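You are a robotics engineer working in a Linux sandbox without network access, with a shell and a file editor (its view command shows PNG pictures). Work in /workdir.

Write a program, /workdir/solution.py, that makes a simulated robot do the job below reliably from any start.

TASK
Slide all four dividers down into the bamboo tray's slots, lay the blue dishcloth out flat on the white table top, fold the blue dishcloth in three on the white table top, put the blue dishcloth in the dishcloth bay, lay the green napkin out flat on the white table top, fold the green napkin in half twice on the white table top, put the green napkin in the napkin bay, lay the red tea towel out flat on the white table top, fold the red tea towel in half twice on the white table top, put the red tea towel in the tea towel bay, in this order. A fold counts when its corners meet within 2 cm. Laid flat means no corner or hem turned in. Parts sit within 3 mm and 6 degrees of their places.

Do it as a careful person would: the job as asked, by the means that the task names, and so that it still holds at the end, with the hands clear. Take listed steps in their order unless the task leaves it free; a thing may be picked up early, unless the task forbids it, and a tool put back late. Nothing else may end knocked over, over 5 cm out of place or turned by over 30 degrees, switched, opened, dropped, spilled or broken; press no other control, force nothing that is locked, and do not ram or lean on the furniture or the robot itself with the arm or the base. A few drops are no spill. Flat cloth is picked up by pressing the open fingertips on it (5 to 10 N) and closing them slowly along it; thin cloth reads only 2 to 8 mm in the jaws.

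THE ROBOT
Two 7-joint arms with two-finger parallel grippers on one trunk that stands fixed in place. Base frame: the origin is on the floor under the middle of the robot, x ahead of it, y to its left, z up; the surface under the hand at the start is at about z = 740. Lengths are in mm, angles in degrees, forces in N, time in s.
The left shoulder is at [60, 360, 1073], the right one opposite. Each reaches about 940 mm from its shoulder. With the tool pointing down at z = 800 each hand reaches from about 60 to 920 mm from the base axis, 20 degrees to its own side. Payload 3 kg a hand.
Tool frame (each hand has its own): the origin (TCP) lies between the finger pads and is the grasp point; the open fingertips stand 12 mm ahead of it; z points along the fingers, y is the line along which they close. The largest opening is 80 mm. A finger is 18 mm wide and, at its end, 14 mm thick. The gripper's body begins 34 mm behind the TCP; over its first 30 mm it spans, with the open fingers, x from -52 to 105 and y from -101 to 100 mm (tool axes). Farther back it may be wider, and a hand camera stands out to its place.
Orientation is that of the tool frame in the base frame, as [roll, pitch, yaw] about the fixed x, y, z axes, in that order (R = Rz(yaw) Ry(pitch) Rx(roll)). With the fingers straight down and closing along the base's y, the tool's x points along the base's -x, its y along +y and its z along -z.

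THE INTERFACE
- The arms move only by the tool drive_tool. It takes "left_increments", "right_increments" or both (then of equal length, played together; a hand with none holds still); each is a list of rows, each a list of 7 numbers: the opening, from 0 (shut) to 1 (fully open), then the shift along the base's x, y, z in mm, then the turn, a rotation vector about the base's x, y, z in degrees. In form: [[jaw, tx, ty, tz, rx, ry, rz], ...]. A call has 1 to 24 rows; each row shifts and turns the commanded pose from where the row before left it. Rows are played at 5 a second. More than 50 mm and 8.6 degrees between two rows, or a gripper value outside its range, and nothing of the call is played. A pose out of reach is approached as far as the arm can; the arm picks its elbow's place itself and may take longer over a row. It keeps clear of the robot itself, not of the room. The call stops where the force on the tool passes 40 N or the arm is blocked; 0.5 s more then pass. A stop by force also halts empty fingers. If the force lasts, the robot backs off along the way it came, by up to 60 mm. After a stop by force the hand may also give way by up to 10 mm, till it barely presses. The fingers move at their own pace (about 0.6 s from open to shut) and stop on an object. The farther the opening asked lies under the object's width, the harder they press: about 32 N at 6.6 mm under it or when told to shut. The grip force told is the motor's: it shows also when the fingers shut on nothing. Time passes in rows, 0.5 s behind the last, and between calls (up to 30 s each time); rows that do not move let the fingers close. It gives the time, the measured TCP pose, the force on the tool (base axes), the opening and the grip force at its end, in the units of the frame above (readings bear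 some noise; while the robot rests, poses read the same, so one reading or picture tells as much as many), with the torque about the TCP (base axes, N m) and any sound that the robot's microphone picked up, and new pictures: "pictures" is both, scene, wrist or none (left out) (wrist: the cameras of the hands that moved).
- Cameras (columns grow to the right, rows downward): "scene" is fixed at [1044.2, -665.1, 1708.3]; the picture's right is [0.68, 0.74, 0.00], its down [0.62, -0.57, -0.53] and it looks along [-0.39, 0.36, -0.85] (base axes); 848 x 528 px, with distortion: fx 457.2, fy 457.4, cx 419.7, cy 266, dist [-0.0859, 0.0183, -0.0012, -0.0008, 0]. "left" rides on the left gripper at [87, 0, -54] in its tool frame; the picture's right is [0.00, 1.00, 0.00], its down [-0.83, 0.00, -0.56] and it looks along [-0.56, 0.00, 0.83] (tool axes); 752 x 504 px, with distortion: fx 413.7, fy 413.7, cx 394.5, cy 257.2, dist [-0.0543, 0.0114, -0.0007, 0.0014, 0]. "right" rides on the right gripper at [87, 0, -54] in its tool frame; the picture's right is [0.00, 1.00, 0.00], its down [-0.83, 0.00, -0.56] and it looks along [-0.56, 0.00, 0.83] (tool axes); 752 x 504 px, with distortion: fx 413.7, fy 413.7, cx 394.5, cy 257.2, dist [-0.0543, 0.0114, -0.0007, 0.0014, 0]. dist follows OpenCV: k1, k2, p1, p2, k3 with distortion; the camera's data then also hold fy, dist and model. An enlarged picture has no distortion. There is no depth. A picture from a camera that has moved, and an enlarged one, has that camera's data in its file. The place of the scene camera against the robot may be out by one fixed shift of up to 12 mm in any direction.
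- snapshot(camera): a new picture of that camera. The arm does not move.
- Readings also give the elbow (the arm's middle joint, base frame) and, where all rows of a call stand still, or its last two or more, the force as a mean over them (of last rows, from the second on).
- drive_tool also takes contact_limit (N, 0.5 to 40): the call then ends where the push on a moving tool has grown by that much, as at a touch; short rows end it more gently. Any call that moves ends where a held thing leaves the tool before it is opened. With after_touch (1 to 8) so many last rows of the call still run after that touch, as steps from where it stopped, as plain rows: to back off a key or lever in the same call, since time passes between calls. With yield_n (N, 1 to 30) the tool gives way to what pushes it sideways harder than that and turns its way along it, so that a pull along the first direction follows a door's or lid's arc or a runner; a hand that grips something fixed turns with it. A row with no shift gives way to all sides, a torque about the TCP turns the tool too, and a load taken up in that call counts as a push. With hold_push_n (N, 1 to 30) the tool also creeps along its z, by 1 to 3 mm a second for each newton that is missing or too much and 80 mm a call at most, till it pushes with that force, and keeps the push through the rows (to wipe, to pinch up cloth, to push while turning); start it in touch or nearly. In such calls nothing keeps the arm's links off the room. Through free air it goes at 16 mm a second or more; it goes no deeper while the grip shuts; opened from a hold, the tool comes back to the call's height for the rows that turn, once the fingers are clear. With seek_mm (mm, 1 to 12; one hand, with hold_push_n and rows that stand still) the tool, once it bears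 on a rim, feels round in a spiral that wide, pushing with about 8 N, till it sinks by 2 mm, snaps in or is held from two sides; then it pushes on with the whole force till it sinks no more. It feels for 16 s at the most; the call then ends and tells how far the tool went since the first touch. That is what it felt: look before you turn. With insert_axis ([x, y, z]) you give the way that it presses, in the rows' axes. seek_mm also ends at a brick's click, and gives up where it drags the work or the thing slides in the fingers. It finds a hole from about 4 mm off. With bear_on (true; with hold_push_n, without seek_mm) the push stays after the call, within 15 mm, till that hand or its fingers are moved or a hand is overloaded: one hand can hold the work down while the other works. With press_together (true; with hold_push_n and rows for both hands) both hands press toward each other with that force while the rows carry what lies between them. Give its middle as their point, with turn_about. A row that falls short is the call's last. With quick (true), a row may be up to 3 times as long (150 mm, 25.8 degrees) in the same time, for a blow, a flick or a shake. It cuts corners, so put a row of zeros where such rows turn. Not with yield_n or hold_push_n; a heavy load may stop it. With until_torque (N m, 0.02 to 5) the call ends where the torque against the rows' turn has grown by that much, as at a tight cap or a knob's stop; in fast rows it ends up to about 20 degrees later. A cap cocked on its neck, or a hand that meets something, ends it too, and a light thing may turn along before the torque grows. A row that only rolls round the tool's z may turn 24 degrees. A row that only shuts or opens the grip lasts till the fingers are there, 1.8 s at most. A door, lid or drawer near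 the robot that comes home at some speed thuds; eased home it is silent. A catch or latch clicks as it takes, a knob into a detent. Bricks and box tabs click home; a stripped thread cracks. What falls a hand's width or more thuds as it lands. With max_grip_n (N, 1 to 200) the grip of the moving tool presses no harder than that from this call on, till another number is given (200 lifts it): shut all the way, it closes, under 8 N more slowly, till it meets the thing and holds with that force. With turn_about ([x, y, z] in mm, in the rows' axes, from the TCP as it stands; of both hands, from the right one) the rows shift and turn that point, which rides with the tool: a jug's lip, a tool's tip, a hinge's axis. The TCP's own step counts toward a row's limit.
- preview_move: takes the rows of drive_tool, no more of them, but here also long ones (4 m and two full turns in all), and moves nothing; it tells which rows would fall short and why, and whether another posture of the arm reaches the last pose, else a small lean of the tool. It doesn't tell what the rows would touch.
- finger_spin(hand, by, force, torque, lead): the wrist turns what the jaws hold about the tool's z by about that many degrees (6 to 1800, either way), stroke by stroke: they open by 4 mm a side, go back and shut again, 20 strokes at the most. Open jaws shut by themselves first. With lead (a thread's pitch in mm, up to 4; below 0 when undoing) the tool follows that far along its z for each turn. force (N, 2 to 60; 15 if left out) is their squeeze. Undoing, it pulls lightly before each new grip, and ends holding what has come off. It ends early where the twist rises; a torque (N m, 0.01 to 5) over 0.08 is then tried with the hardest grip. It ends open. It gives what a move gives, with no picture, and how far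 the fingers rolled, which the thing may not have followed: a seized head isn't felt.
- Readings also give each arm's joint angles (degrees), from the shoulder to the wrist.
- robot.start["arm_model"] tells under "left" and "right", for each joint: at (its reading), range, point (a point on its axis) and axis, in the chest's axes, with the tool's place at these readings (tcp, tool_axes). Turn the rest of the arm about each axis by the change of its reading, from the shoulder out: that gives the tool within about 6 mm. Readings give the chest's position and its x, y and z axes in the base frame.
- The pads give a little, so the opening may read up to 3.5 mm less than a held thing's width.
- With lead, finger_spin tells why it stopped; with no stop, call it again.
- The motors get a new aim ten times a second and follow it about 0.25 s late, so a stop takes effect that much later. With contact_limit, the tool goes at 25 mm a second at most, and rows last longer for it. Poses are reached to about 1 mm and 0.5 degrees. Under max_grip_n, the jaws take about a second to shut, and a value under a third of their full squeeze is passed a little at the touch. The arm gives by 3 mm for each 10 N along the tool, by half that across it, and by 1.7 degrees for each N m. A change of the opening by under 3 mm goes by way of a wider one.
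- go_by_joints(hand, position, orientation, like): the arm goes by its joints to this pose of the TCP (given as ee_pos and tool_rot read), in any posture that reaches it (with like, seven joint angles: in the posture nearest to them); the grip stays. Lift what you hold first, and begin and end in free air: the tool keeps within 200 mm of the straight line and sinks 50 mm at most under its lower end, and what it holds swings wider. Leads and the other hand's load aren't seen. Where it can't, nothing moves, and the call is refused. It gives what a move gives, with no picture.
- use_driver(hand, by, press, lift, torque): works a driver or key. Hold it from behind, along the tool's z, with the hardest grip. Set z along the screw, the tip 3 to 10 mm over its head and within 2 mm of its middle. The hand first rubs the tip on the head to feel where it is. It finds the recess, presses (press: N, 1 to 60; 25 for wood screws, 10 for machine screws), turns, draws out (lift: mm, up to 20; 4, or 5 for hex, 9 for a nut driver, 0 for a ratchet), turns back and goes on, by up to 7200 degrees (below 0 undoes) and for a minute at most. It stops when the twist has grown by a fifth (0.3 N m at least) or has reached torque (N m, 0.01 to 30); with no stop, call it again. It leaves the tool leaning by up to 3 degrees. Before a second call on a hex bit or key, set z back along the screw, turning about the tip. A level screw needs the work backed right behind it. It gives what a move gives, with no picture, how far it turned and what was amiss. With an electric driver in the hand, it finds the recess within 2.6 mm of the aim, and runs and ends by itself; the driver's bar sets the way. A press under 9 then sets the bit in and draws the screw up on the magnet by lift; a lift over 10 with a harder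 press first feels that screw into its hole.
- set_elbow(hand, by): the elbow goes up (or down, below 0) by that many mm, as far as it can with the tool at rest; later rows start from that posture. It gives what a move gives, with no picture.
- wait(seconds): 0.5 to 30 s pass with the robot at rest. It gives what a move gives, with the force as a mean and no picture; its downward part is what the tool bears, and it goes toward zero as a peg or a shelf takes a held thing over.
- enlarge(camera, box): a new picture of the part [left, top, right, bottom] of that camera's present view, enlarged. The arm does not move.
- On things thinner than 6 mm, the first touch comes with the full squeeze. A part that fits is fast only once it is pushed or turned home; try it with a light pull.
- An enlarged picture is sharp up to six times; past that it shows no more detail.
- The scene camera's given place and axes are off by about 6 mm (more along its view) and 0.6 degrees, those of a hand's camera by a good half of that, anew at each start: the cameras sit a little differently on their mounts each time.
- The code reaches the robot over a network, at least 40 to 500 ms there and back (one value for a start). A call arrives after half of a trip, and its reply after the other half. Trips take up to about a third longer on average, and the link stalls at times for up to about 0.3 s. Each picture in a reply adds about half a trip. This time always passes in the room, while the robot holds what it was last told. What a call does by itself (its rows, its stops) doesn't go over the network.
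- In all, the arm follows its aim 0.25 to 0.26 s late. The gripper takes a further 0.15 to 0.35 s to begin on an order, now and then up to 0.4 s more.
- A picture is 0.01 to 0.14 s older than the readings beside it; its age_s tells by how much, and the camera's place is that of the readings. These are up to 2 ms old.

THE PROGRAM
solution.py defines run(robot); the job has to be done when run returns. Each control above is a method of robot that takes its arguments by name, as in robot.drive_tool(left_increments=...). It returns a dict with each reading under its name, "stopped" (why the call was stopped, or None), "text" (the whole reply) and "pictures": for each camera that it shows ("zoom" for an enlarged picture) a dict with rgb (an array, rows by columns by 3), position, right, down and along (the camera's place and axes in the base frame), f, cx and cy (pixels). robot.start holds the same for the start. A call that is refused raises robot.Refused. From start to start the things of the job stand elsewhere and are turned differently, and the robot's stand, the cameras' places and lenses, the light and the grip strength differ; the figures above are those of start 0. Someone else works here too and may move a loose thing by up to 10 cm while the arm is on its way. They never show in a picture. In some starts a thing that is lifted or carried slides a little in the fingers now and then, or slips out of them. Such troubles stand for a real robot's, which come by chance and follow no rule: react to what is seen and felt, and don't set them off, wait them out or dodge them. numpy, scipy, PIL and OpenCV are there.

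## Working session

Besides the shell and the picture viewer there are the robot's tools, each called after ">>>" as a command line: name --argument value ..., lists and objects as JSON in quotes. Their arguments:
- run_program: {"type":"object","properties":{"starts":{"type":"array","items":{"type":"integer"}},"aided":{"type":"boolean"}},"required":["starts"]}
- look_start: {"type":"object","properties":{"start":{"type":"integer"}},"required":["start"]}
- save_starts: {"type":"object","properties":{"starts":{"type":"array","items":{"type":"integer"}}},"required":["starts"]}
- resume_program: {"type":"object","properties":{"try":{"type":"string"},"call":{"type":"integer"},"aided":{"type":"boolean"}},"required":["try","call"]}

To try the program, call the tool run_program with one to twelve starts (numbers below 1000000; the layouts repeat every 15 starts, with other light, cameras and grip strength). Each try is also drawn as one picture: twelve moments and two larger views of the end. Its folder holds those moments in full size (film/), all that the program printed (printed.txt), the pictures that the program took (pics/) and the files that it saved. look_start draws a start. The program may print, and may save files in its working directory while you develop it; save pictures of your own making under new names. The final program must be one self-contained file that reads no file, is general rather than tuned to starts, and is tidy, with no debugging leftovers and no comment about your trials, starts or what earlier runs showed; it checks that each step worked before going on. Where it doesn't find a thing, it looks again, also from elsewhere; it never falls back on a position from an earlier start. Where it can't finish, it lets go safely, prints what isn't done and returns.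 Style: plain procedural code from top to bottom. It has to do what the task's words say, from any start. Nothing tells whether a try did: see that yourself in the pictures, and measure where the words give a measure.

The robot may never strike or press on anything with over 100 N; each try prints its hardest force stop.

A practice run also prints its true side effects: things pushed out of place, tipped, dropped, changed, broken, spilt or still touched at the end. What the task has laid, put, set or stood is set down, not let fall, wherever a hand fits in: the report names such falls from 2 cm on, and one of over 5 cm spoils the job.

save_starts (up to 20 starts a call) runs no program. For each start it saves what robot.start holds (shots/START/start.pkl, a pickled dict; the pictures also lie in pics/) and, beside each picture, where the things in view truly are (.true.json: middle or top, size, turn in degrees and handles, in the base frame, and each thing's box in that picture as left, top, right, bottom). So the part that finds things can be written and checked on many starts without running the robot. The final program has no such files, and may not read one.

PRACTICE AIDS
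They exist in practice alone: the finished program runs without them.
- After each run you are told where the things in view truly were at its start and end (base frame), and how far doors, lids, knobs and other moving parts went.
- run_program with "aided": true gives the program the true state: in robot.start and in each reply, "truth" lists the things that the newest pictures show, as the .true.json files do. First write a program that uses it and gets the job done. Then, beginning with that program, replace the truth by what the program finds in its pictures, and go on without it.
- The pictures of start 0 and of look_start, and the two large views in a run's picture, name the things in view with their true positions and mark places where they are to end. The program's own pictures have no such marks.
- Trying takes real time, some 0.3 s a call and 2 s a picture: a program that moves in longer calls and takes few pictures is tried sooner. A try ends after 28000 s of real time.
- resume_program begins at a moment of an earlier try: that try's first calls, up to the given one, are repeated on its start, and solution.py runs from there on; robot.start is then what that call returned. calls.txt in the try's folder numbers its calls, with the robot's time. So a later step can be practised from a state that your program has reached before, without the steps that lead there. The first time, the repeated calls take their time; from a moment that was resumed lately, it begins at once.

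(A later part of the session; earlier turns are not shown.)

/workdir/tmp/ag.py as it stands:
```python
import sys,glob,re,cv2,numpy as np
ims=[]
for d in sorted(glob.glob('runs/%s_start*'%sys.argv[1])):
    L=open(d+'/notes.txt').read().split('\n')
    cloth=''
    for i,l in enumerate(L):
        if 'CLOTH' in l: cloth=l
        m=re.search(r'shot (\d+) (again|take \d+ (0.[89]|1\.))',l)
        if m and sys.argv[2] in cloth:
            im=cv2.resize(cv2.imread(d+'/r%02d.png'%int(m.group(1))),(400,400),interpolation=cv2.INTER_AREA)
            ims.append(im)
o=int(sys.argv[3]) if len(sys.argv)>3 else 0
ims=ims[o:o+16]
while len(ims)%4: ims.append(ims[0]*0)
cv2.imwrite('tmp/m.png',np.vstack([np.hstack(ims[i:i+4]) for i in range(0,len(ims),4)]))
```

```bash
cd /workdir && for s in "198 260 268" "200 329 337" "203 268 277" "200 150 160"; do set -- $s; echo == $1; awk -v a=$2 -v b=$3 '$1>=a && $1<=b' runs/040_start$1/calls.log | sed -E 's/ j \[[^]]*\]//g' | cut -c1-400; done; grep -h -E "flat > |> flat" runs/040_start198/notes.txt runs/040_start200/notes.txt runs/040_start203/notes.txt | cut -c1-160; grep -h across runs/040_start*/notes.txt | cut -c1-40 | awk '{print $4,$5}' | tr '\n' ' '
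```

```text
== 198
260 real 1179 sim 655.8 drive_tool rows 10 {'pictures': 'wrist', 'quick': True} | l [474.1, 55.2, 1126.0] [-179.9, -34.3, -0.4] f [0.7, -0.4, 0.1] w 79.5 | r [422.2, -469.7, 1048.2] [-179.9, -0.1, -179.8] f [0.9, 0.3, 0.3] w 4.2 || stops so far: 3, the hardest at 40 N
261 real 1182 sim 659.8 drive_tool rows 8 {'quick': True} | l [626.0, 179.5, 834.6] [-180.0, 0.1, 87.9] f [-0.3, -0.6, 0.3] w 41.7 | r [618.2, -38.7, 833.9] [-179.8, -0.1, -91.7] f [-0.7, 0.1, -0.9] w 41.9 || stops so far: 3, the hardest at 40 N
262 real 1184 sim 662.2 drive_tool rows 4 {} | l [624.7, 182.3, 759.4] [-180.0, 0.1, 87.9] f [0.4, -0.8, 0.1] w 41.7 | r [618.0, -40.9, 760.9] [-179.8, -0.1, -91.7] f [0.3, 0.8, -0.5] w 41.9 || stops so far: 3, the hardest at 40 N
263 real 1187 sim 664.0 drive_tool rows 5 {'hold_push_n': 8} | l [625.2, 181.7, 753.5] [-180.0, 0.1, 87.9] f [-1.35, 0.54, 5.78] w 41.6 | r [618.2, -40.5, 753.5] [-179.9, 0.0, -91.7] f [-0.42, -0.24, 4.86] w 42.1 || stops so far: 3, the hardest at 40 N
264 real 1200 sim 671.3 drive_tool rows 3 {'hold_push_n': 8} | l [625.5, 181.7, 753.6] [179.6, 0.2, 88.4] f [-0.21, 0.49, 8.17] w 5.1 | r [619.1, -40.2, 753.6] [-179.9, 0.1, -91.8] f [-0.54, 0.06, 7.9] w 0.2 || stops so far: 3, the hardest at 40 N
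265 real 1218 sim 680.8 drive_tool rows 5 {'hold_push_n': 5} | l [625.5, 181.8, 753.5] [179.9, -0.1, 88.4] f [-0.05, 0.48, 4.95] w 41.9 | r [619.1, -40.3, 753.6] [-179.9, -0.1, -91.8] f [0.49, 0.3, 5.09] w 42.0 || stops so far: 3, the hardest at 40 N
266 real 1220 sim 682.1 drive_tool rows 2 {} | l [625.4, 181.8, 819.5] [179.9, -0.1, 88.4] f [0.7, 0.5, -1.2] w 42.1 | r [617.6, -39.3, 820.9] [180.0, -0.2, -91.8] f [-1.0, 0.3, -0.4] w 42.5 || stops so far: 3, the hardest at 40 N
267 real 1225 sim 685.3 drive_tool rows 8 {'pictures': 'wrist', 'quick': True} | l [540.3, 58.9, 1047.4] [-179.9, -33.9, -0.2] f [-0.2, 0.4, 0.1] w 80.3 | r [419.7, -472.1, 1048.0] [179.9, 0.0, -179.8] f [-0.4, 0.6, -0.3] w 42.5 || stops so far: 3, the hardest at 40 N
268 real 1227 sim None enlarge rows 0 {'camera': 'left', 'box': [185, 89, 578, 353]}
== 200
329 real 1661 sim 896.6 drive_tool rows 10 {'pictures': 'wrist', 'quick': True} | l [487.3, 55.5, 1128.7] [-179.8, -34.1, -0.5] f [1.1, 0.6, -0.2] w 80.0 | r [420.2, -467.9, 1047.4] [179.8, 0.4, -179.9] f [1.0, -0.2, -0.5] w 4.0 || stops so far: 1, the hardest at 40 N
330 real 1663 sim 900.9 drive_tool rows 8 {'quick': True} | l [623.3, 229.4, 832.6] [-179.9, -0.2, 90.4] f [0.1, 0.3, 0.2] w 41.8 | r [627.1, -117.7, 841.2] [-179.7, -0.3, -90.0] f [0.3, 0.1, -0.3] w 41.9 || stops so far: 1, the hardest at 40 N
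331 real 1665 sim 903.6 drive_tool rows 5 {} | l [625.6, 230.8, 760.0] [-180.0, -0.2, 90.4] f [0.0, 0.3, 0.0] w 41.8 | r [623.6, -120.2, 759.0] [179.9, 0.0, -89.6] f [-0.1, 0.5, 0.3] w 41.9 || stops so far: 1, the hardest at 40 N
332 real 1667 sim 905.6 drive_tool rows 5 {'hold_push_n': 8} | l [627.2, 231.3, 754.1] [179.9, -0.2, 90.4] f [-1.37, -0.02, 5.66] w 41.8 | r [623.9, -120.0, 754.0] [180.0, 0.0, -89.6] f [-0.64, -0.98, 5.73] w 41.9 || stops so far: 1, the hardest at 40 N
333 real 1672 sim 908.8 drive_tool rows 3 {'hold_push_n': 8} | l [626.4, 231.0, 754.1] [179.9, 0.1, 90.3] f [-1.09, -0.11, 7.86] w 0.0 | r [623.8, -119.8, 754.0] [-180.0, 0.2, -89.8] f [-0.59, 0.07, 8.14] w 2.4 || stops so far: 1, the hardest at 40 N
334 real 1686 sim 918.1 drive_tool rows 5 {'hold_push_n': 5} | l [627.3, 231.4, 753.9] [180.0, -0.2, 90.0] f [0.04, -0.48, 4.92] w 42.0 | r [623.5, -120.3, 754.2] [-180.0, 0.2, -89.7] f [-0.21, -0.08, 4.94] w 41.4 || stops so far: 1, the hardest at 40 N
335 real 1688 sim 919.5 drive_tool rows 2 {} | l [624.9, 233.3, 819.0] [-179.8, -0.2, 90.1] f [0.1, 0.7, -1.2] w 42.2 | r [622.3, -120.5, 822.8] [179.9, 0.2, -89.7] f [0.4, 0.4, 0.6] w 41.5 || stops so far: 1, the hardest at 40 N
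336 real 1690 sim 922.0 drive_tool rows 8 {'pictures': 'wrist', 'quick': True} | l [562.3, 56.1, 1046.8] [179.9, -33.9, -0.3] f [0.5, 0.0, 0.0] w 79.9 | r [422.4, -471.1, 1047.7] [179.5, 0.2, -179.9] f [0.7, 0.0, -0.5] w 41.5 || stops so far: 1, the hardest at 40 N
337 real 1694 sim 924.9 drive_tool rows 1 {'pictures': 'wrist', 'quick': True} | l [519.0, 53.2, 1084.6] [179.8, -34.6, 0.5] f [-0.1, -0.5, 0.2] w 79.9 | r [419.8, -470.1, 1050.5] [-179.7, -0.2, -179.9] f [-0.9, 0.1, 0.2] w 41.5 || stops so far: 1, the hardest at 40 N
== 203
268 real 1351 sim 638.2 drive_tool rows 10 {'pictures': 'wrist', 'quick': True} | l [421.4, 470.0, 1051.4] [179.7, 0.1, 179.9] f [-0.1, 0.6, -0.4] w 3.7 | r [483.0, -38.9, 1126.5] [-179.9, -34.1, -0.1] f [-0.5, -0.3, 0.4] w 80.0 || stops so far: 4, the hardest at 40 N
269 real 1354 sim 641.4 drive_tool rows 8 {'quick': True} | l [620.2, 140.9, 840.5] [-179.6, 0.2, 90.1] f [0.8, -1.3, -0.3] w 42.4 | r [625.9, -207.0, 837.3] [179.9, -0.2, -89.9] f [0.3, -0.6, 0.3] w 42.0 || stops so far: 4, the hardest at 40 N
270 real 1357 sim 643.9 drive_tool rows 5 {} | l [627.3, 142.8, 758.8] [179.8, -0.1, 90.1] f [1.0, -0.7, -1.2] w 42.4 | r [622.5, -209.5, 758.6] [179.9, -0.2, -89.9] f [0.0, -0.1, -0.7] w 42.0 || stops so far: 4, the hardest at 40 N
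271 real 1361 sim 646.2 drive_tool rows 5 {'hold_push_n': 8} | l [628.6, 142.1, 754.1] [179.8, 0.0, 90.1] f [-0.42, 0.82, 6.57] w 41.5 | r [623.0, -209.4, 753.9] [180.0, -0.1, -89.9] f [-1.07, -0.82, 6.6] w 41.7 || stops so far: 4, the hardest at 40 N
272 real 1370 sim 650.1 drive_tool rows 3 {'hold_push_n': 8} | l [628.1, 142.2, 754.1] [179.4, 0.0, 90.2] f [-0.41, -0.06, 7.89] w 0.0 | r [622.8, -209.4, 754.0] [-179.6, 0.2, -89.7] f [-0.95, 0.04, 8.13] w 2.4 || stops so far: 4, the hardest at 40 N
273 real 1382 sim 655.0 drive_tool rows 5 {'hold_push_n': 5} | l [628.2, 142.6, 754.1] [179.7, -0.1, 90.1] f [0.15, 0.1, 5.08] w 41.8 | r [622.9, -209.5, 754.1] [-179.7, 0.3, -89.8] f [0.47, 0.05, 5.1] w 41.5 || stops so far: 4, the hardest at 40 N
274 real 1386 sim 656.4 drive_tool rows 2 {} | l [626.2, 142.0, 819.6] [179.6, -0.2, 90.1] f [-0.5, -0.9, 0.8] w 41.8 | r [623.9, -212.7, 822.7] [180.0, 0.2, -89.7] f [-0.2, -0.1, 0.1] w 42.1 || stops so far: 4, the hardest at 40 N
275 real 1390 sim 659.4 drive_tool rows 8 {'pictures': 'wrist', 'quick': True} | l [421.5, 471.3, 1049.7] [179.9, -0.1, -179.8] f [0.4, -0.8, -0.7] w 41.8 | r [559.6, -38.0, 1045.6] [180.0, -34.6, -0.1] f [-0.5, -0.3, 0.2] w 80.1 || stops so far: 4, the hardest at 40 N
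276 real 1393 sim 661.2 drive_tool rows 1 {'pictures': 'wrist', 'quick': True} | l [421.0, 470.0, 1050.7] [179.9, 0.0, -179.8] f [-0.7, 0.5, 0.7] w 41.8 | r [514.2, -34.4, 1086.8] [-179.9, -34.3, 0.0] f [-0.3, -0.1, 0.3] w 80.1 || stops so far: 4, the hardest at 40 N
277 real 1395 sim None enlarge rows 0 {'camera': 'right', 'box': [117, 14, 665, 381]}
== 200
150 real 632 sim 396.9 drive_tool rows 4 {} | l [617.7, 226.8, 762.8] [179.9, 0.3, 95.3] f [0.5, -0.2, -0.2] w 41.8 | r [646.9, -112.2, 763.5] [-179.9, 0.1, -84.5] f [-0.8, 0.7, -0.9] w 42.1 || stops so far: 1, the hardest at 40 N
151 real 635 sim 398.9 drive_tool rows 5 {'hold_push_n': 8} | l [619.1, 226.3, 754.1] [179.8, 0.4, 95.3] f [-0.99, 0.2, 4.09] w 41.9 | r [647.4, -112.2, 753.7] [-179.9, 0.0, -84.5] f [-0.47, -0.57, 4.22] w 42.1 || stops so far: 1, the hardest at 40 N
152 real 641 sim 401.8 drive_tool rows 3 {'hold_push_n': 8} | l [619.5, 226.1, 754.1] [179.5, 0.4, 95.1] f [-0.8, -0.21, 8.61] w 1.6 | r [647.2, -112.1, 753.7] [-179.6, -0.1, -84.4] f [-0.88, -0.36, 7.71] w 2.5 || stops so far: 1, the hardest at 40 N
153 real 644 sim 403.0 drive_tool rows 1 {} | l [617.2, 227.0, 759.2] [179.7, 0.4, 95.1] f [0.9, -1.5, 0.8] w 1.7 | r [646.1, -114.0, 759.1] [-179.8, -0.1, -84.4] f [-1.0, -0.6, -0.6] w 2.5 || stops so far: 1, the hardest at 40 N
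154 real 662 sim 408.4 drive_tool rows 22 {} | l [859.8, 101.6, 879.4] [162.3, -9.1, 46.6] f [0.3, -0.6, -0.6] w 1.7 | r [620.1, -138.7, 880.9] [179.9, 0.1, -135.2] f [0.4, 0.9, 0.2] w 2.5 || stops so far: 1, the hardest at 40 N
155 real 679 sim 412.1 drive_tool rows 10 {} | l [750.8, 208.5, 762.7] [-179.7, 0.0, 45.2] f [-0.1, 0.3, 1.4] w 1.7 | r [509.3, -31.5, 762.2] [179.7, -0.1, -135.1] f [-0.1, -0.4, 1.2] w 2.5 || stops so far: 1, the hardest at 40 N
156 real 685 sim 415.2 drive_tool rows 7 {} | l [736.5, 224.8, 762.6] [-179.8, 0.0, 45.2] f [0.18, 0.1, -0.13] w 42.1 | r [495.8, -15.1, 763.0] [179.8, -0.1, -135.0] f [0.05, -0.03, -0.13] w 42.6 || stops so far: 1, the hardest at 40 N
157 real 688 sim 417.5 drive_tool rows 3 {} | l [735.1, 226.0, 853.9] [-179.8, 0.0, 45.2] f [-0.5, 0.5, 0.4] w 42.1 | r [494.1, -15.5, 851.8] [179.8, -0.1, -135.0] f [0.2, 0.6, -0.5] w 42.6 || stops so far: 1, the hardest at 40 N
158 real 691 sim 419.7 drive_tool rows 6 {'pictures': 'wrist', 'quick': True} | l [562.3, 59.6, 1046.6] [-179.9, -34.3, -0.3] f [1.3, 1.0, -0.7] w 80.0 | r [420.4, -465.6, 1049.2] [179.7, 0.1, -179.9] f [0.6, 0.1, -0.1] w 42.6 || stops so far: 1, the hardest at 40 N
159 real 693 sim None enlarge rows 0 {'camera': 'left', 'box': [165, 24, 679, 369]}
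160 real 696 sim 422.7 drive_tool rows 1 {'pictures': 'wrist', 'quick': True} | l [552.5, 36.3, 1127.9] [179.9, -34.1, -0.1] f [0.4, -0.5, 0.3] w 80.0 | r [419.5, -471.3, 1051.2] [-179.9, 0.0, -179.9] f [0.1, 0.1, -0.7] w 42.6 || stops so far: 1, the hardest at 40 N
[171 409] shot 7 crumpled > flat area 61757 at [656.4  60.2] [249.9 249.4 248.9 245.9] [1.5 2.4]
[180 436] shot 8 flat > folded area 21586 at [583.2  60.9] [ 84.9 258.6  82.3 258.9] [2.6 4.3]
[260 656] shot 16 crumpled > flat area 60458 at [617.2  70.9] [248.6 244.2 249.7 244.8] [8.2 9.2]
[267 685] shot 17 flat > crumpled area 59268 at [610.6  73.1] [244.  250.1 240.5 243. ] [8.  9.6]
[148 390] shot 6 crumpled > flat area 95068 at [627.3  56. ] [257.8 364.3 262.5 367.4] [5.3 6.8]
[158 420] shot 7 flat > crumpled area 48036 at [667.3  39. ] [388.  123.1 368.  134.6] [21.5 25.3]
[329 897] shot 22 crumpled > flat area 97622 at [619.3  55.5] [263.3 372.1 265.3 368.1] [5.2 7.5]
[337 925] shot 23 flat > flat area 94958 at [622.3  55.6] [256.8 371.7 258.3 367.2] [5.5 7.8]
[348 964] shot 24 flat > folded once area 48441 at [667.9  51.9] [374.9 131.3 373.2 128.9] [5.9 7.6]
[268 638] shot 17 crumpled > flat area 99050 at [620.1 -34. ] [267.2 375.5 265.1 371.4] [8.3 5.3]
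[276 661] shot 18 flat > crumpled area 95498 at [621.8 -33.4] [260.9 367.8 254.5 376.3] [ 7.4 10.8]
[299 714] shot 21 crumpled > flat area 99563 at [619.  -53.2] [266.8 374.8 265.3 375. ] [5.4 8.4]
[309 741] shot 22 flat > folded once area 50015 at [668.6 -46.1] [132.5 381.5 130.  375.9] [6.8 5.5]
33.5 [5.5, 34.4 [4.4, 36.1 [5.1, 33.3 [5.7, [4.3, 3.8] [4.4, 3.9] 33.2 [3.6, 34.4 [4.4, 34.3 [6.0, 33.6 [5.8, [1.6, 2.2] [1.9, 1.8] [1.6, 2.2] 33.7 [4.0, 34.7 [3.3, 34.1 [5.5, 33.3 [4.3, [3.3, 2.4] [2.5, 2.4] [2.5, 2.4] [2.1, 1.5] 34.8 [4.2, 34.3 [4.9, 34.3 [4.3, 33.2 [5.7, [4.7, 4.7] [1.8, 2.1] [2.7, 2.3] [2.7, 1.7] [2.4, 2.6] 34.7 [2.3, 34.0 [4.1, 33.3 [5.1, 33.9 [5.8, [1.7, 1.9] [2.4, 1.6] [2.2, 1.3] 36.9 [4.0, 35.0 [2.9, 35.4 [5.4, 33.4 [4.0, 33.5 [3.3, 34.3 [3.3, [2.1, 2.3] [2.4, 2.4] [2.5, 2.4] [2.3, 1.9] 34.6 [3.8, 37.5 [2.3, 33.2 [4.4, 34.0 [4.6, 34.5 [5.7, [4.2, 4.1] [2.1, 2.2] [1.5, 2.4] [2.2, 2.1] 34.9 [3.8, 34.1 [5.0, 34.0 [4.9, 33.9 [2.4, [2.0, 2.2] [2.1, 1.8] [2.4, 2.4] 32.9 [4.2, 34.2 [2.3, 33.9 [5.6, 34.3 [6.8, [1.7, 2.5] [2.1, 2.3] [2.0, 2.5] [2.7, 2.4] 34.7 [3.9, 34.3 [4.9, 33.7 [3.7, 37.5 [3.3, 33.0 [3.7, [5.4, 3.9] 34.9 [6.1, 34.5 [5.1, 34.3 [5.0, 37.2 [2.2, 33.6 [6.4, [2.0, 2.2] [1.8, 2.1] [2.8, 2.6] [2.7, 2.4] 34.6 [2.3, 33.7 [3.8, 34.6 [5.0, 33.9 [4.6, [2.4, 2.5] [3.3, 2.3] [3.1, 3.1] [2.6, 2.3] 
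```

```bash
cd /workdir && python3 tmp/ag.py 040 green; awk '/shot 16 /,0' runs/040_start198/notes.txt | cut -c1-170
```

```text
[260 656] shot 16 crumpled > flat area 60458 at [617.2  70.9] [248.6 244.2 249.7 244.8] [8.2 9.2]
[264 671] pinch {'left': [42, 753.6, 5.1], 'right': [42, 753.6, 0.2]}
[267 685] shot 17 flat > crumpled area 59268 at [610.6  73.1] [244.  250.1 240.5 243. ] [8.  9.6]
[269 689] shot 18 again 0.95 area 59162 at [611.   72.5] [243.  251.3 241.  242.9] [ 8.1 10. ]
[273 699] pinch {'left': [42, 753.5, 2.1], 'right': [42, 753.5, 2.2]}
[274 700] across [2.1, 2.2] [0.4 1.1 0. ] [ 1.2 -0.   0. ] [[0.4, 0.2, -0.7], [-0.4, 0.8, -0.6]]
[277 706] stretched 226 229 [2.1, 2.2] stopped in row 4 (left hand): the force on the tool changed by as much
[280 712] covered 1.0 True
[283 719] shot 19 draw 0.73 area 45565 at [548.8  47.5] [189.8 243.8 182.5 251.5] [10.9 12.7]
[288 732] drawn 850 0 {'left': array([111.1,   2. ,   0. ]), 'right': array([101.2,  -2. ,   0. ])} None
[290 736] shot 20 again 1.01 area 63251 at [618.4  51.6] [254.8 251.6 250.7 253.2] [13.8 14.2]
[294 752] pinch {'left': [42, 753.7, 6.4], 'right': [42, 753.6, 2.4]}
[295 754] across [1.5, 2.4] [1.1 0.6 0. ] [1.2 1.  0. ] [[0.4, -0.2, 0.2], [-0.4, -0.1, -1.0]]
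[298 760] stretched 225 224 [1.5, 2.4] stopped in row 4 (left hand): the force on the tool changed by as much
[301 766] covered 1.0 True
[304 774] shot 21 draw 0.74 area 46480 at [548.4  61.6] [178.3 254.5 191.  249.8] [3.7 4.1]
[309 788] drawn 850 0 {'left': array([101.4,   2. ,   0. ]), 'right': array([113.1,  -2. ,   0. ])} None
[311 792] shot 22 take 0 1.03 area 64506 at [616.3  58.9] [256.7 256.  253.3 253.5] [ 9.8 13.9]
[315 808] pinch {'left': [60, 754.2, 2.6], 'right': [60, 753.4, 1.8]}
[316 809] held {'left': [2.6, 9], 'right': [1.8, 9]}
[319 815] stretched 215 211 [2.3, 1.9] stopped in row 3 (left hand): the force on the tool changed by as much
[322 821] covered 1.0 True
[325 828] shot 23 draw 0.81 area 50727 at [559.5  74.1] [210.  256.7 199.  239.2] [11.4  5. ]
[329 839] drawn 850 0 {'left': array([94.7,  2. ,  0. ]), 'right': array([78.5, -2. ,  0. ])} None
[331 845] shot 24 again 1.01 area 63275 at [619.2  79.6] [252.1 256.1 252.1 248.9] [14.2 20.3]
[335 857] pinch {'left': [42, 753.7, 2.2], 'right': [42, 753.7, 2.1]}
[336 858] across [2.2, 2.1] [ 3.1 -0.3  0. ] [ 2.7 -0.4  0. ] [[-0.7, -1.0, -1.0], [0.3, -0.2, -1.1]]
[339 863] stretched 234 230 [2.2, 2.1] stopped in row 3 (left hand): the force on the tool changed by as much
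[342 869] covered 1.0 True
[345 876] shot 25 draw 0.71 area 44319 at [546.9  51. ] [183.3 250.9 173.2 251. ] [14.7 21. ]
[350 888] drawn 850 0 {'left': array([114.6,   2. ,   0. ]), 'right': array([109.4,  -2. ,   0. ])} None
[352 894] shot 26 again 1.02 area 63686 at [619.1  53.3] [252.8 254.8 253.8 251.7] [14.1 20.3]
[355 902] CAPPED
```

View /workdir/tmp/m.png

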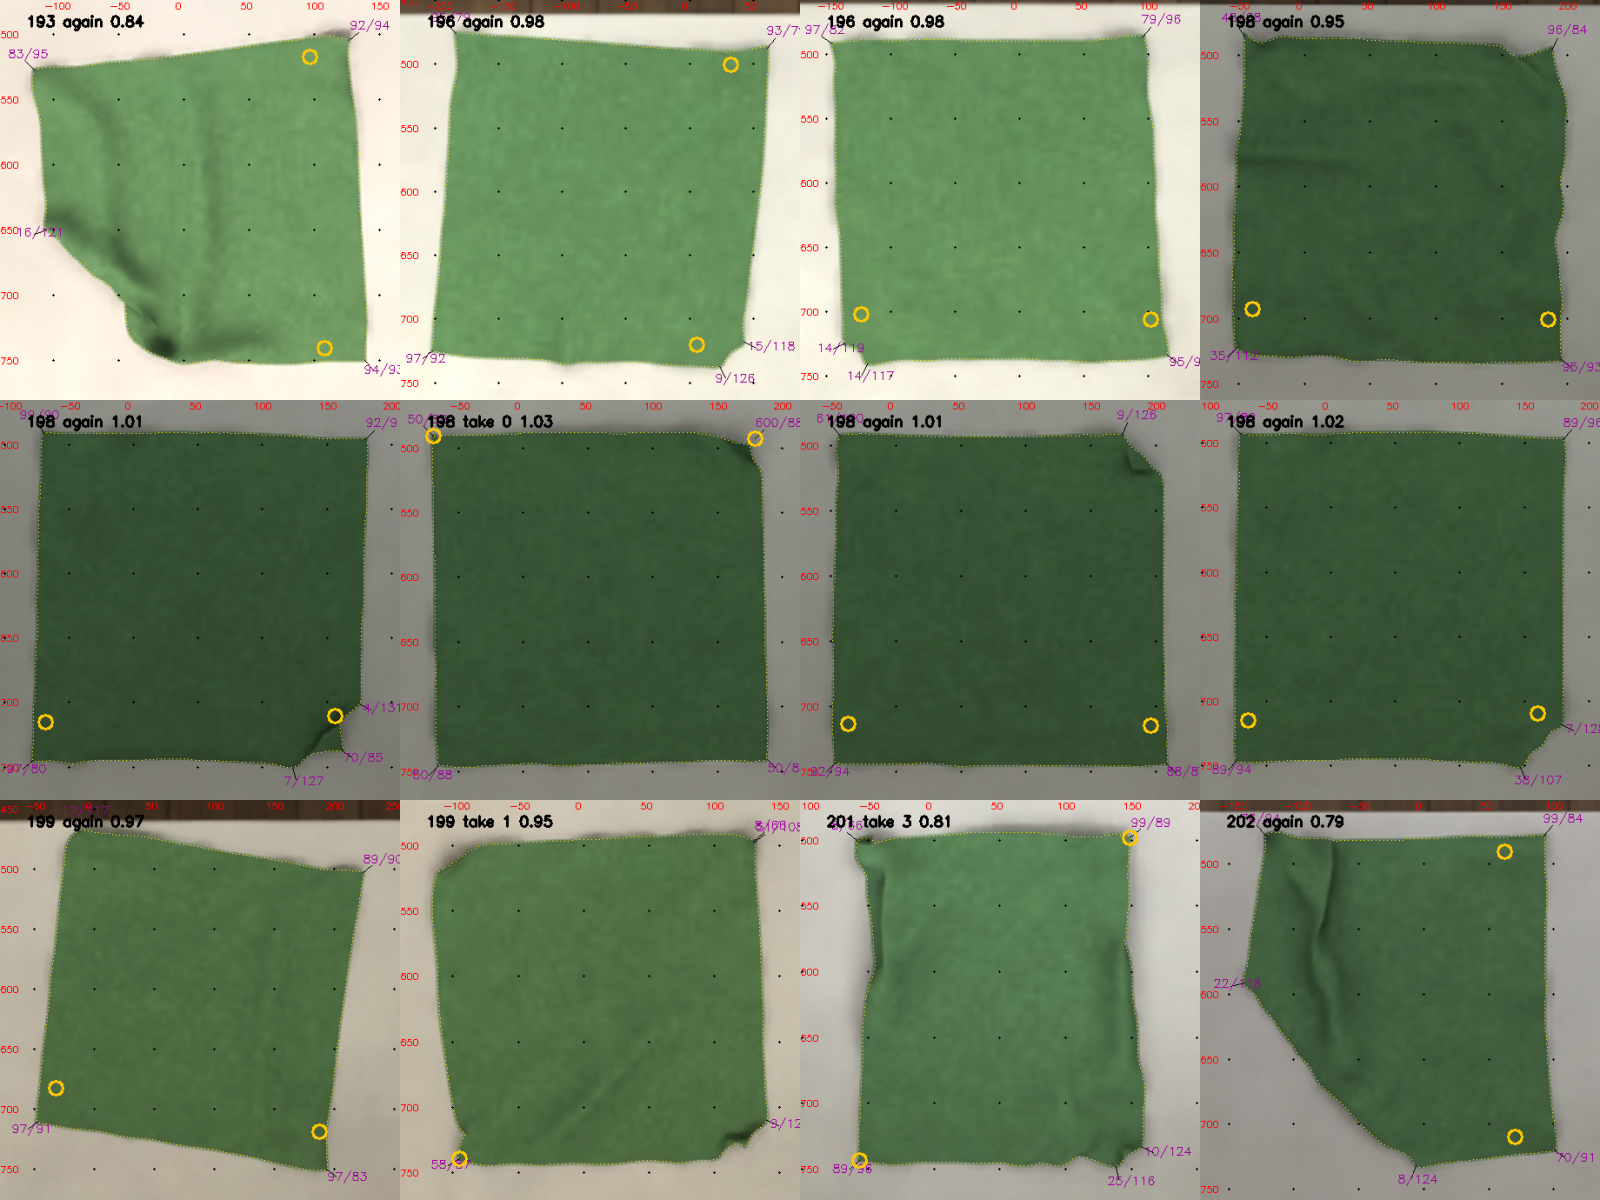

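```bash
cd /workdir && awk '/shot 5 /,/shot 10 /' runs/040_start203/notes.txt | cut -c1-190; awk '$1>=159 && $1<=174' runs/040_start203/calls.log | sed -E 's/ j \[[^]]*\]//g' | cut -c1-420
```

```text
[141 319] shot 5 draw 0.83 area 79534 at [613.5 -62.1] [314.  267.3 310.9 242.5] [14.2  9. ]
[145 330] drawn 850 0 {'left': array([89.6,  2. ,  0. ]), 'right': array([89.3, -2. ,  0. ])} stopped in row 8 (left hand): the force on the tool passed its limit at 40 N (the readings are f
[147 335] shot 6 draw 1.00 area 96417 at [632.9 -81.9] [382.2 266.7 353.6 262.2] [12.1  7.2]
[151 346] drawn 850 0 {'left': array([63.1,  2. ,  0. ]), 'right': array([23.5, -8. ,  0. ])} None
[153 350] shot 7 draw 1.02 area 98198 at [654.7 -85.5] [377.6 268.3 370.2 261. ] [12.   8.7]
[157 359] drawn 835 0 {'left': array([32.4,  2. ,  0. ]), 'right': array([-3.6, -8. ,  0. ])} None
[159 365] shot 8 again 1.02 area 97792 at [662.8 -80.9] [371.4 268.9 372.  260.7] [11.4  7.5]
[160 369] short [584. 498. 411. 325. 239. 152.  66.  20.] 3
[164 381] pinch {'left': [42, 754.4, 5.5], 'right': [42, 755.3, 3.7]}
[165 383] across [2.4, 2.5] [0.7 3.1 0. ] [4.  1.5 0. ] [[-0.5, -0.3, 0.1], [0.1, 0.0, 0.0]]
[166 384] short [15. 50.] 3
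[168 387] short [ 12.  40.  65.  96. 128. 161. 194. 227. 259. 291. 322. 353. 382. 411. 438. 466. 466. 466.] 3
[169 388] short [  6.  35.  60.  91. 124. 157. 190. 223. 255. 287. 318. 349. 378. 407. 435. 462. 462. 462.] 2
[171 392] stretched 361 434 [2.4, 2.5] 
[172 397] short [465. 437. 409. 381. 354. 327. 301. 276. 252. 230. 209. 192. 181. 156. 130. 105.  79.  55.  32.  19.  19.  19.  19.] 3
[174 398] covered 0.0 False
[179 412] shot 9 take 1 0.25 area 24375 at [886.7  88.3] [ 94.8 241.8  96.7 250.9] [36.2 20.6]
[183 423] pinch {'left': [60, 759.7, 13.9]}
[184 425] held {'left': [8.2, 16]}
[188 441] shot 10 partner False area 18460 at [651.8 142.6] [106.5 225.  138.4 171.3] [15.8 29.5]
159 real 690 sim 364.7 drive_tool rows 13 {'pictures': 'wrist', 'quick': True} | l [421.1, 470.9, 1049.8] [-179.9, -0.2, 179.9] f [0.1, -0.7, 0.6] w 3.6 | r [584.7, -86.4, 1129.5] [-179.7, -34.2, -0.1] f [1.0, 1.2, -0.4] w 80.0 || stops so far: 2, the hardest at 40 N
160 real 693 sim 368.6 drive_tool rows 8 {'quick': True} | l [493.4, -162.5, 841.8] [179.9, 0.0, -178.9] f [0.8, -0.1, 0.3] w 41.6 | r [849.7, -172.4, 834.4] [179.8, -12.2, 1.5] f [-0.1, 0.7, -0.6] w 42.0 || stops so far: 2, the hardest at 40 N ## left hand out of reach, approached as far as the arm can: row 8 (row 8: the arm would meet the other arm; short by 25.0 mm and 0.0 degrees)
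161 real 695 sim 370.2 drive_tool rows 1 {} | l [493.0, -168.2, 838.8] [179.9, -0.1, -178.9] f [0.4, 0.4, 0.1] w 41.6 | r [849.8, -174.2, 836.4] [179.8, -12.2, 1.5] f [-0.5, -0.1, -0.6] w 42.0 || stops so far: 2, the hardest at 40 N ## left hand out of reach, approached as far as the arm can: row 1 (row 1: the arm would meet the other arm; short by 14.0 mm and 0.0 degrees)
162 real 697 sim 372.0 drive_tool rows 5 {} | l [494.6, -176.6, 763.7] [-179.7, -0.1, -178.4] f [-0.6, 1.4, 0.0] w 41.6 | r [850.7, -172.5, 764.5] [-179.7, -11.8, 1.4] f [-0.4, 0.4, 0.2] w 42.0 || stops so far: 2, the hardest at 40 N
163 real 699 sim 373.7 drive_tool rows 5 {'hold_push_n': 8} | l [495.2, -177.9, 754.3] [-179.4, 0.1, -178.4] f [-0.38, 0.57, 3.83] w 41.4 | r [854.2, -171.9, 755.2] [-179.8, -11.9, 1.4] f [-0.7, -0.1, 4.18] w 42.0 || stops so far: 2, the hardest at 40 N
164 real 714 sim 381.3 drive_tool rows 3 {'hold_push_n': 8} | l [494.7, -178.5, 754.4] [-179.7, 0.3, -178.5] f [-0.33, -0.85, 7.9] w 5.5 | r [855.1, -171.7, 755.3] [-179.7, -12.3, 1.6] f [-0.33, 0.51, 8.09] w 3.7 || stops so far: 2, the hardest at 40 N
165 real 718 sim 382.8 drive_tool rows 1 {} | l [493.3, -176.9, 759.6] [-179.9, 0.1, -178.5] f [-0.5, -0.3, 0.1] w 2.4 | r [854.6, -173.8, 757.8] [-179.2, -15.7, 1.0] f [0.1, 0.0, 0.0] w 2.5 || stops so far: 2, the hardest at 40 N
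166 real 721 sim 384.5 drive_tool rows 2 {} | l [494.8, -177.7, 779.8] [-179.9, 0.1, -178.5] f [0.4, 0.3, -0.3] w 2.4 | r [854.4, -171.5, 793.7] [-179.2, -15.7, 1.0] f [-0.5, 0.2, -0.4] w 2.5 || stops so far: 2, the hardest at 40 N ## left hand out of reach, approached as far as the arm can: row 1 (row 1: the arm would meet the other arm; short by 15.0 mm and 0.0 degrees)
167 real 724 sim 385.8 drive_tool rows 2 {} | l [491.1, -179.1, 827.7] [-179.9, 0.1, -178.5] f [-0.4, 0.0, 0.6] w 2.4 | r [855.0, -176.4, 826.5] [-179.1, -15.7, 1.0] f [-0.7, 0.2, -0.6] w 2.5 || stops so far: 2, the hardest at 40 N
168 real 726 sim 386.9 drive_tool rows 18 {} | l [493.0, -177.7, 844.7] [-179.9, 0.1, -178.5] f [-0.4, 0.7, -0.6] w 2.4 | r [851.7, -175.2, 856.2] [-178.2, -12.7, 0.8] f [-0.7, 0.0, -0.4] w 2.5 || stops so far: 2, the hardest at 40 N ## left hand out of reach, approached as far as the arm can: row 1 (row 1: the arm would meet the other arm; short by 12.0 mm and 0.0 degrees)
169 real 728 sim 388.0 drive_tool rows 18 {} | l [493.4, -177.6, 850.3] [-179.9, 0.1, -179.0] f [-0.9, -0.1, -0.4] w 2.4 | r [852.8, -173.8, 855.6] [-178.8, -12.8, 0.5] f [0.7, 1.5, 0.9] w 2.5 || stops so far: 2, the hardest at 40 N ## left hand out of reach, approached as far as the arm can: row 1 (row 1: the arm would meet the other arm; short by 8.0 mm and 0.0 degrees)
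170 real 732 sim 389.3 drive_tool rows 18 {} | l [494.7, -175.4, 870.5] [-179.9, 0.1, -179.0] f [0.1, 0.3, 0.4] w 2.4 | r [850.3, -172.0, 886.9] [-177.3, -9.8, 0.3] f [0.0, 0.2, 0.1] w 2.5 || stops so far: 2, the hardest at 40 N ## left hand out of reach, approached as far as the arm can: row 2 (row 2: the arm would meet the other arm; short by 15.0 mm and 0.0 degrees)
171 real 736 sim 391.9 drive_tool rows 9 {'contact_limit': 2.5} | l [495.2, -133.0, 870.2] [-179.8, 0.2, -179.0] f [1.1, -0.1, -0.6] w 2.4 | r [852.3, -216.7, 884.7] [-177.3, -9.8, 0.3] f [-1.7, 0.2, -1.2] w 2.5 || stops so far: 2, the hardest at 40 N
172 real 748 sim 397.2 drive_tool rows 23 {} | l [875.6, 149.7, 1009.2] [158.5, 5.3, 88.0] f [0.54, -30.07, 0.54] w 2.4 | r [879.8, -249.1, 1013.5] [-162.6, 3.1, -88.8] f [0.08, 29.95, -0.47] w 1.9 || stops so far: 2, the hardest at 40 N
173 real 751 sim 398.5 drive_tool rows 4 {} | l [885.9, 189.4, 1010.1] [158.6, 4.4, 90.3] f [1.74, 3.42, -0.64] w 2.4 | r [881.1, -292.5, 1009.3] [-161.8, 1.5, -90.8] f [1.0, -4.63, -0.87] w 0.0 || stops so far: 2, the hardest at 40 N / stopped in row 3 (right hand): the held thing left the tool; the commanded pose is now the measured one
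174 real 753 sim None snapshot rows 0 {'camera': 'scene'}
```

```bash
cd /workdir && grep -H -E "once > |folded > |flat > folded a" runs/040_start*/notes.txt | sed -E 's/runs.040_start//; s/.notes.txt:\[[0-9 ]*\] shot [0-9]*//; s/area [0-9]* at \[[^]]*\]//' ; sed -n '/^def locate_tray/,/^def [a-z_]*(.*):$/p' src/d_dividers.py src/c_wood.py | head -40; grep -n "^def " src/c_wood.py src/d_dividers.py; cat build.py
```

```text
192 flat > folded  [ 82.8 251.4  81.  260.1] [3.7 3.4]
192 folded > in its bay  [ 79.8 258.1  81.8 256.6] [3.9 4.7]
193 folded once > folded  [129.9 127.1 128.5 133.6] [5.9 7. ]
193 folded > in its bay  [126.  124.7 127.7 127.4] [1.6 3. ]
193 folded once > folded  [197.3 127.3 191.1 140.7] [6.1 9.6]
193 folded > in its bay  [125.4 179.3 137.  197. ] [4.7 6.6]
194 folded once > folded  [190.2 129.3 188.8 135.3] [ 8.  11.9]
194 folded > in its bay  [131.6 187.1 134.7 186. ] [ 7.  10.2]
194 folded once > folded  [137.7 121.1 126.  138.7] [ 9.2 11.5]
194 folded > in its bay  [121.6 123.2 139.2 124.8] [3.2 5.7]
195 flat > folded  [ 82.9 258.5  85.5 257.1] [4.  4.8]
195 folded > in its bay  [ 72.9 264.2  89.5 259. ] [6. 7.]
195 folded once > folded  [126.  126.3 131.3 127.2] [3.1 3.7]
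195 folded > in its bay  [124.2 125.3 126.4 124. ] [1.4 1.8]
195 folded once > folded  [190.7 130.1 193.4 135.7] [ 7.2 11. ]
195 folded > in its bay  [131.4 189.2 137.4 187.2] [6.6 9.7]
196 folded once > crumpled  [146.1 126.2 127.1 127.7] [ 9.7 12.6]
196 folded once > folded once  [121.5 261.9 123.1 246.8] [11.3 13.5]
196 folded once > folded once  [124.5 262.2 120.8 250.2] [4.5 5.9]
196 folded once > crumpled  [144.6 120.8 126.7 130.1] [ 7.8 10. ]
197 folded once > folded  [188.1 131.7 194.1 134. ] [5.  5.9]
197 folded > in its bay  [131.6 188.3 133.5 185.3] [3.8 4.8]
197 folded once > folded  [132.4 125.  130.4 132.3] [5.5 6.2]
197 folded > in its bay  [125.5 125.  129.2 125.1] [3.  3.4]
198 flat > folded  [ 84.9 258.6  82.3 258.9] [2.6 4.3]
198 folded > in its bay  [ 74.7 264.8  94.9 262.1] [7.3 8.8]
199 folded once > crumpled  [129.  124.6 128.9 146.7] [12.3 15.3]
199 folded once > crumpled  [193.8 126.8 190.8 144.5] [6.6 9.9]
200 folded once > folded  [184.8 129.9 192.3 134.6] [5.4 8.5]
201 flat > folded  [ 84.2 259.6  83.6 257. ] [3.6 4.4]
201 folded > in its bay  [ 69.5 263.7  96.4 262.7] [5.7 8.5]
202 folded once > folded  [132.8 124.4 128.  126.2] [2.  3.2]
202 folded > in its bay  [126.9 125.8 126.6 129.6] [1.4 2.6]
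202 folded once > folded  [189.1 130.3 195.3 139. ] [4.7 7.6]
202 folded > in its bay  [133.7 187.8 133.3 186.3] [2.3 2.6]
203 folded once > crumpled  [161.1 136.5 142.7 140. ] [6.2 8.6]
def locate_tray():
    """Measure the tray's pose anew; gives the picture, or None where the tray isn't found."""
    for height, yaw in ((420, 90), (480, 150), (500, 30)):
        view = look("right", state["tray"][:2] + [0, 20], height, yaw)
        pose, points, _ = fit_outline([view], tray_shape(), state["tray"], (10, 4, 2))
        if not tray_is_pinned(points):
            pose = search_tray([view])
            if pose is None:
                continue
            pose, points, _ = fit_outline([view], tray_shape(), pose, (24, 10, 4, 2))
        if tray_is_pinned(points):
            state["tray"] = pose
            note("tray", pose[[0, 1, 3]], len(points))
            return view
    return None


def slot_place(n, tray=None):
src/c_wood.py:19:def axes_of(pose):
src/c_wood.py:23:def placed(pose, points):
src/c_wood.py:28:def own_axes(pose, points):
src/c_wood.py:32:def distance_to(shape, pose, points):
src/c_wood.py:38:def slot_offset(n):
src/c_wood.py:42:def tray_shape():
src/c_wood.py:47:def outline_points(shape, k, eye):
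src/c_wood.py:69:def measure_outline(view, shape, k, pose, reach):
src/c_wood.py:95:def fit_outline(views, shape, pose, reaches, free=ON_TABLE, calibrate=False):
src/c_wood.py:126:def best_rectangle(score, box, step, length, width, rim, bearings):
src/c_wood.py:144:def table_edge(views):
src/c_wood.py:153:def search_tray(views):
src/c_wood.py:162:def tray_is_pinned(points):
src/c_wood.py:168:def inside_tray(points, margin=0.0):
src/c_wood.py:173:def bars(cells, width, step):
src/c_wood.py:195:def spine(pose):
src/c_wood.py:199:def best_dividers(views, shape, guesses, reaches, free, least, known):
src/c_wood.py:218:def standing_dividers(views, box, least=0.8):
src/c_wood.py:228:def stray_dividers(views, shape, box, standing):
src/d_dividers.py:9:def survey():
src/d_dividers.py:45:def locate_tray():
src/d_dividers.py:62:def slot_place(n, tray=None):
src/d_dividers.py:66:def holds(hand, width):
src/d_dividers.py:70:def let_go_of_wood(hand="right", gap=28):
src/d_dividers.py:74:def slide_tray(goal):
src/d_dividers.py:91:def finger_room(p, R, gap, others):
src/d_dividers.py:99:def free_spot(views, others):
src/d_dividers.py:118:def stand_divider_down(hand, spot, R):
src/d_dividers.py:128:def fetch_divider(pose):
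src/d_dividers.py:147:def pick_divider(pose):
src/d_dividers.py:180:def insert_divider(n, failures):
src/d_dividers.py:226:def turn_divider_over(spot):
src/d_dividers.py:246:def shift_stray(pose, height, standing):
src/d_dividers.py:271:def rescue_divider(views, standing):
src/d_dividers.py:324:def put_in_dividers():
src/d_dividers.py:367:def put_tray_back():
src/d_dividers.py:374:def calibrate_left_camera():
"""Builds the self-contained program from src/, without the development lines."""
import glob, re, sys, ast
text = ''.join(open(f).read() for f in sorted(glob.glob('/workdir/src/*.py')))
text = ''.join(l for l in text.splitlines(True) if not re.match(r'\s*(note|shot|watch|flaw)\(', l))
tree = ast.parse(text)
names = [n.name for n in tree.body if isinstance(n, ast.FunctionDef)] + [t.id for n in tree.body if isinstance(n, ast.Assign) for t in ast.walk(n.targets[0]) if isinstance(t, ast.Name)]
print('unused:', [n for n in names if len(re.findall(r'\b%s\b' % n, text)) < 2], 'twice:', {n for n in names if names.count(n) > 1}, 'lines', text.count('\n'))
open(sys.argv[1] if len(sys.argv) > 1 else '/workdir/final.py', 'w').write(text)
```

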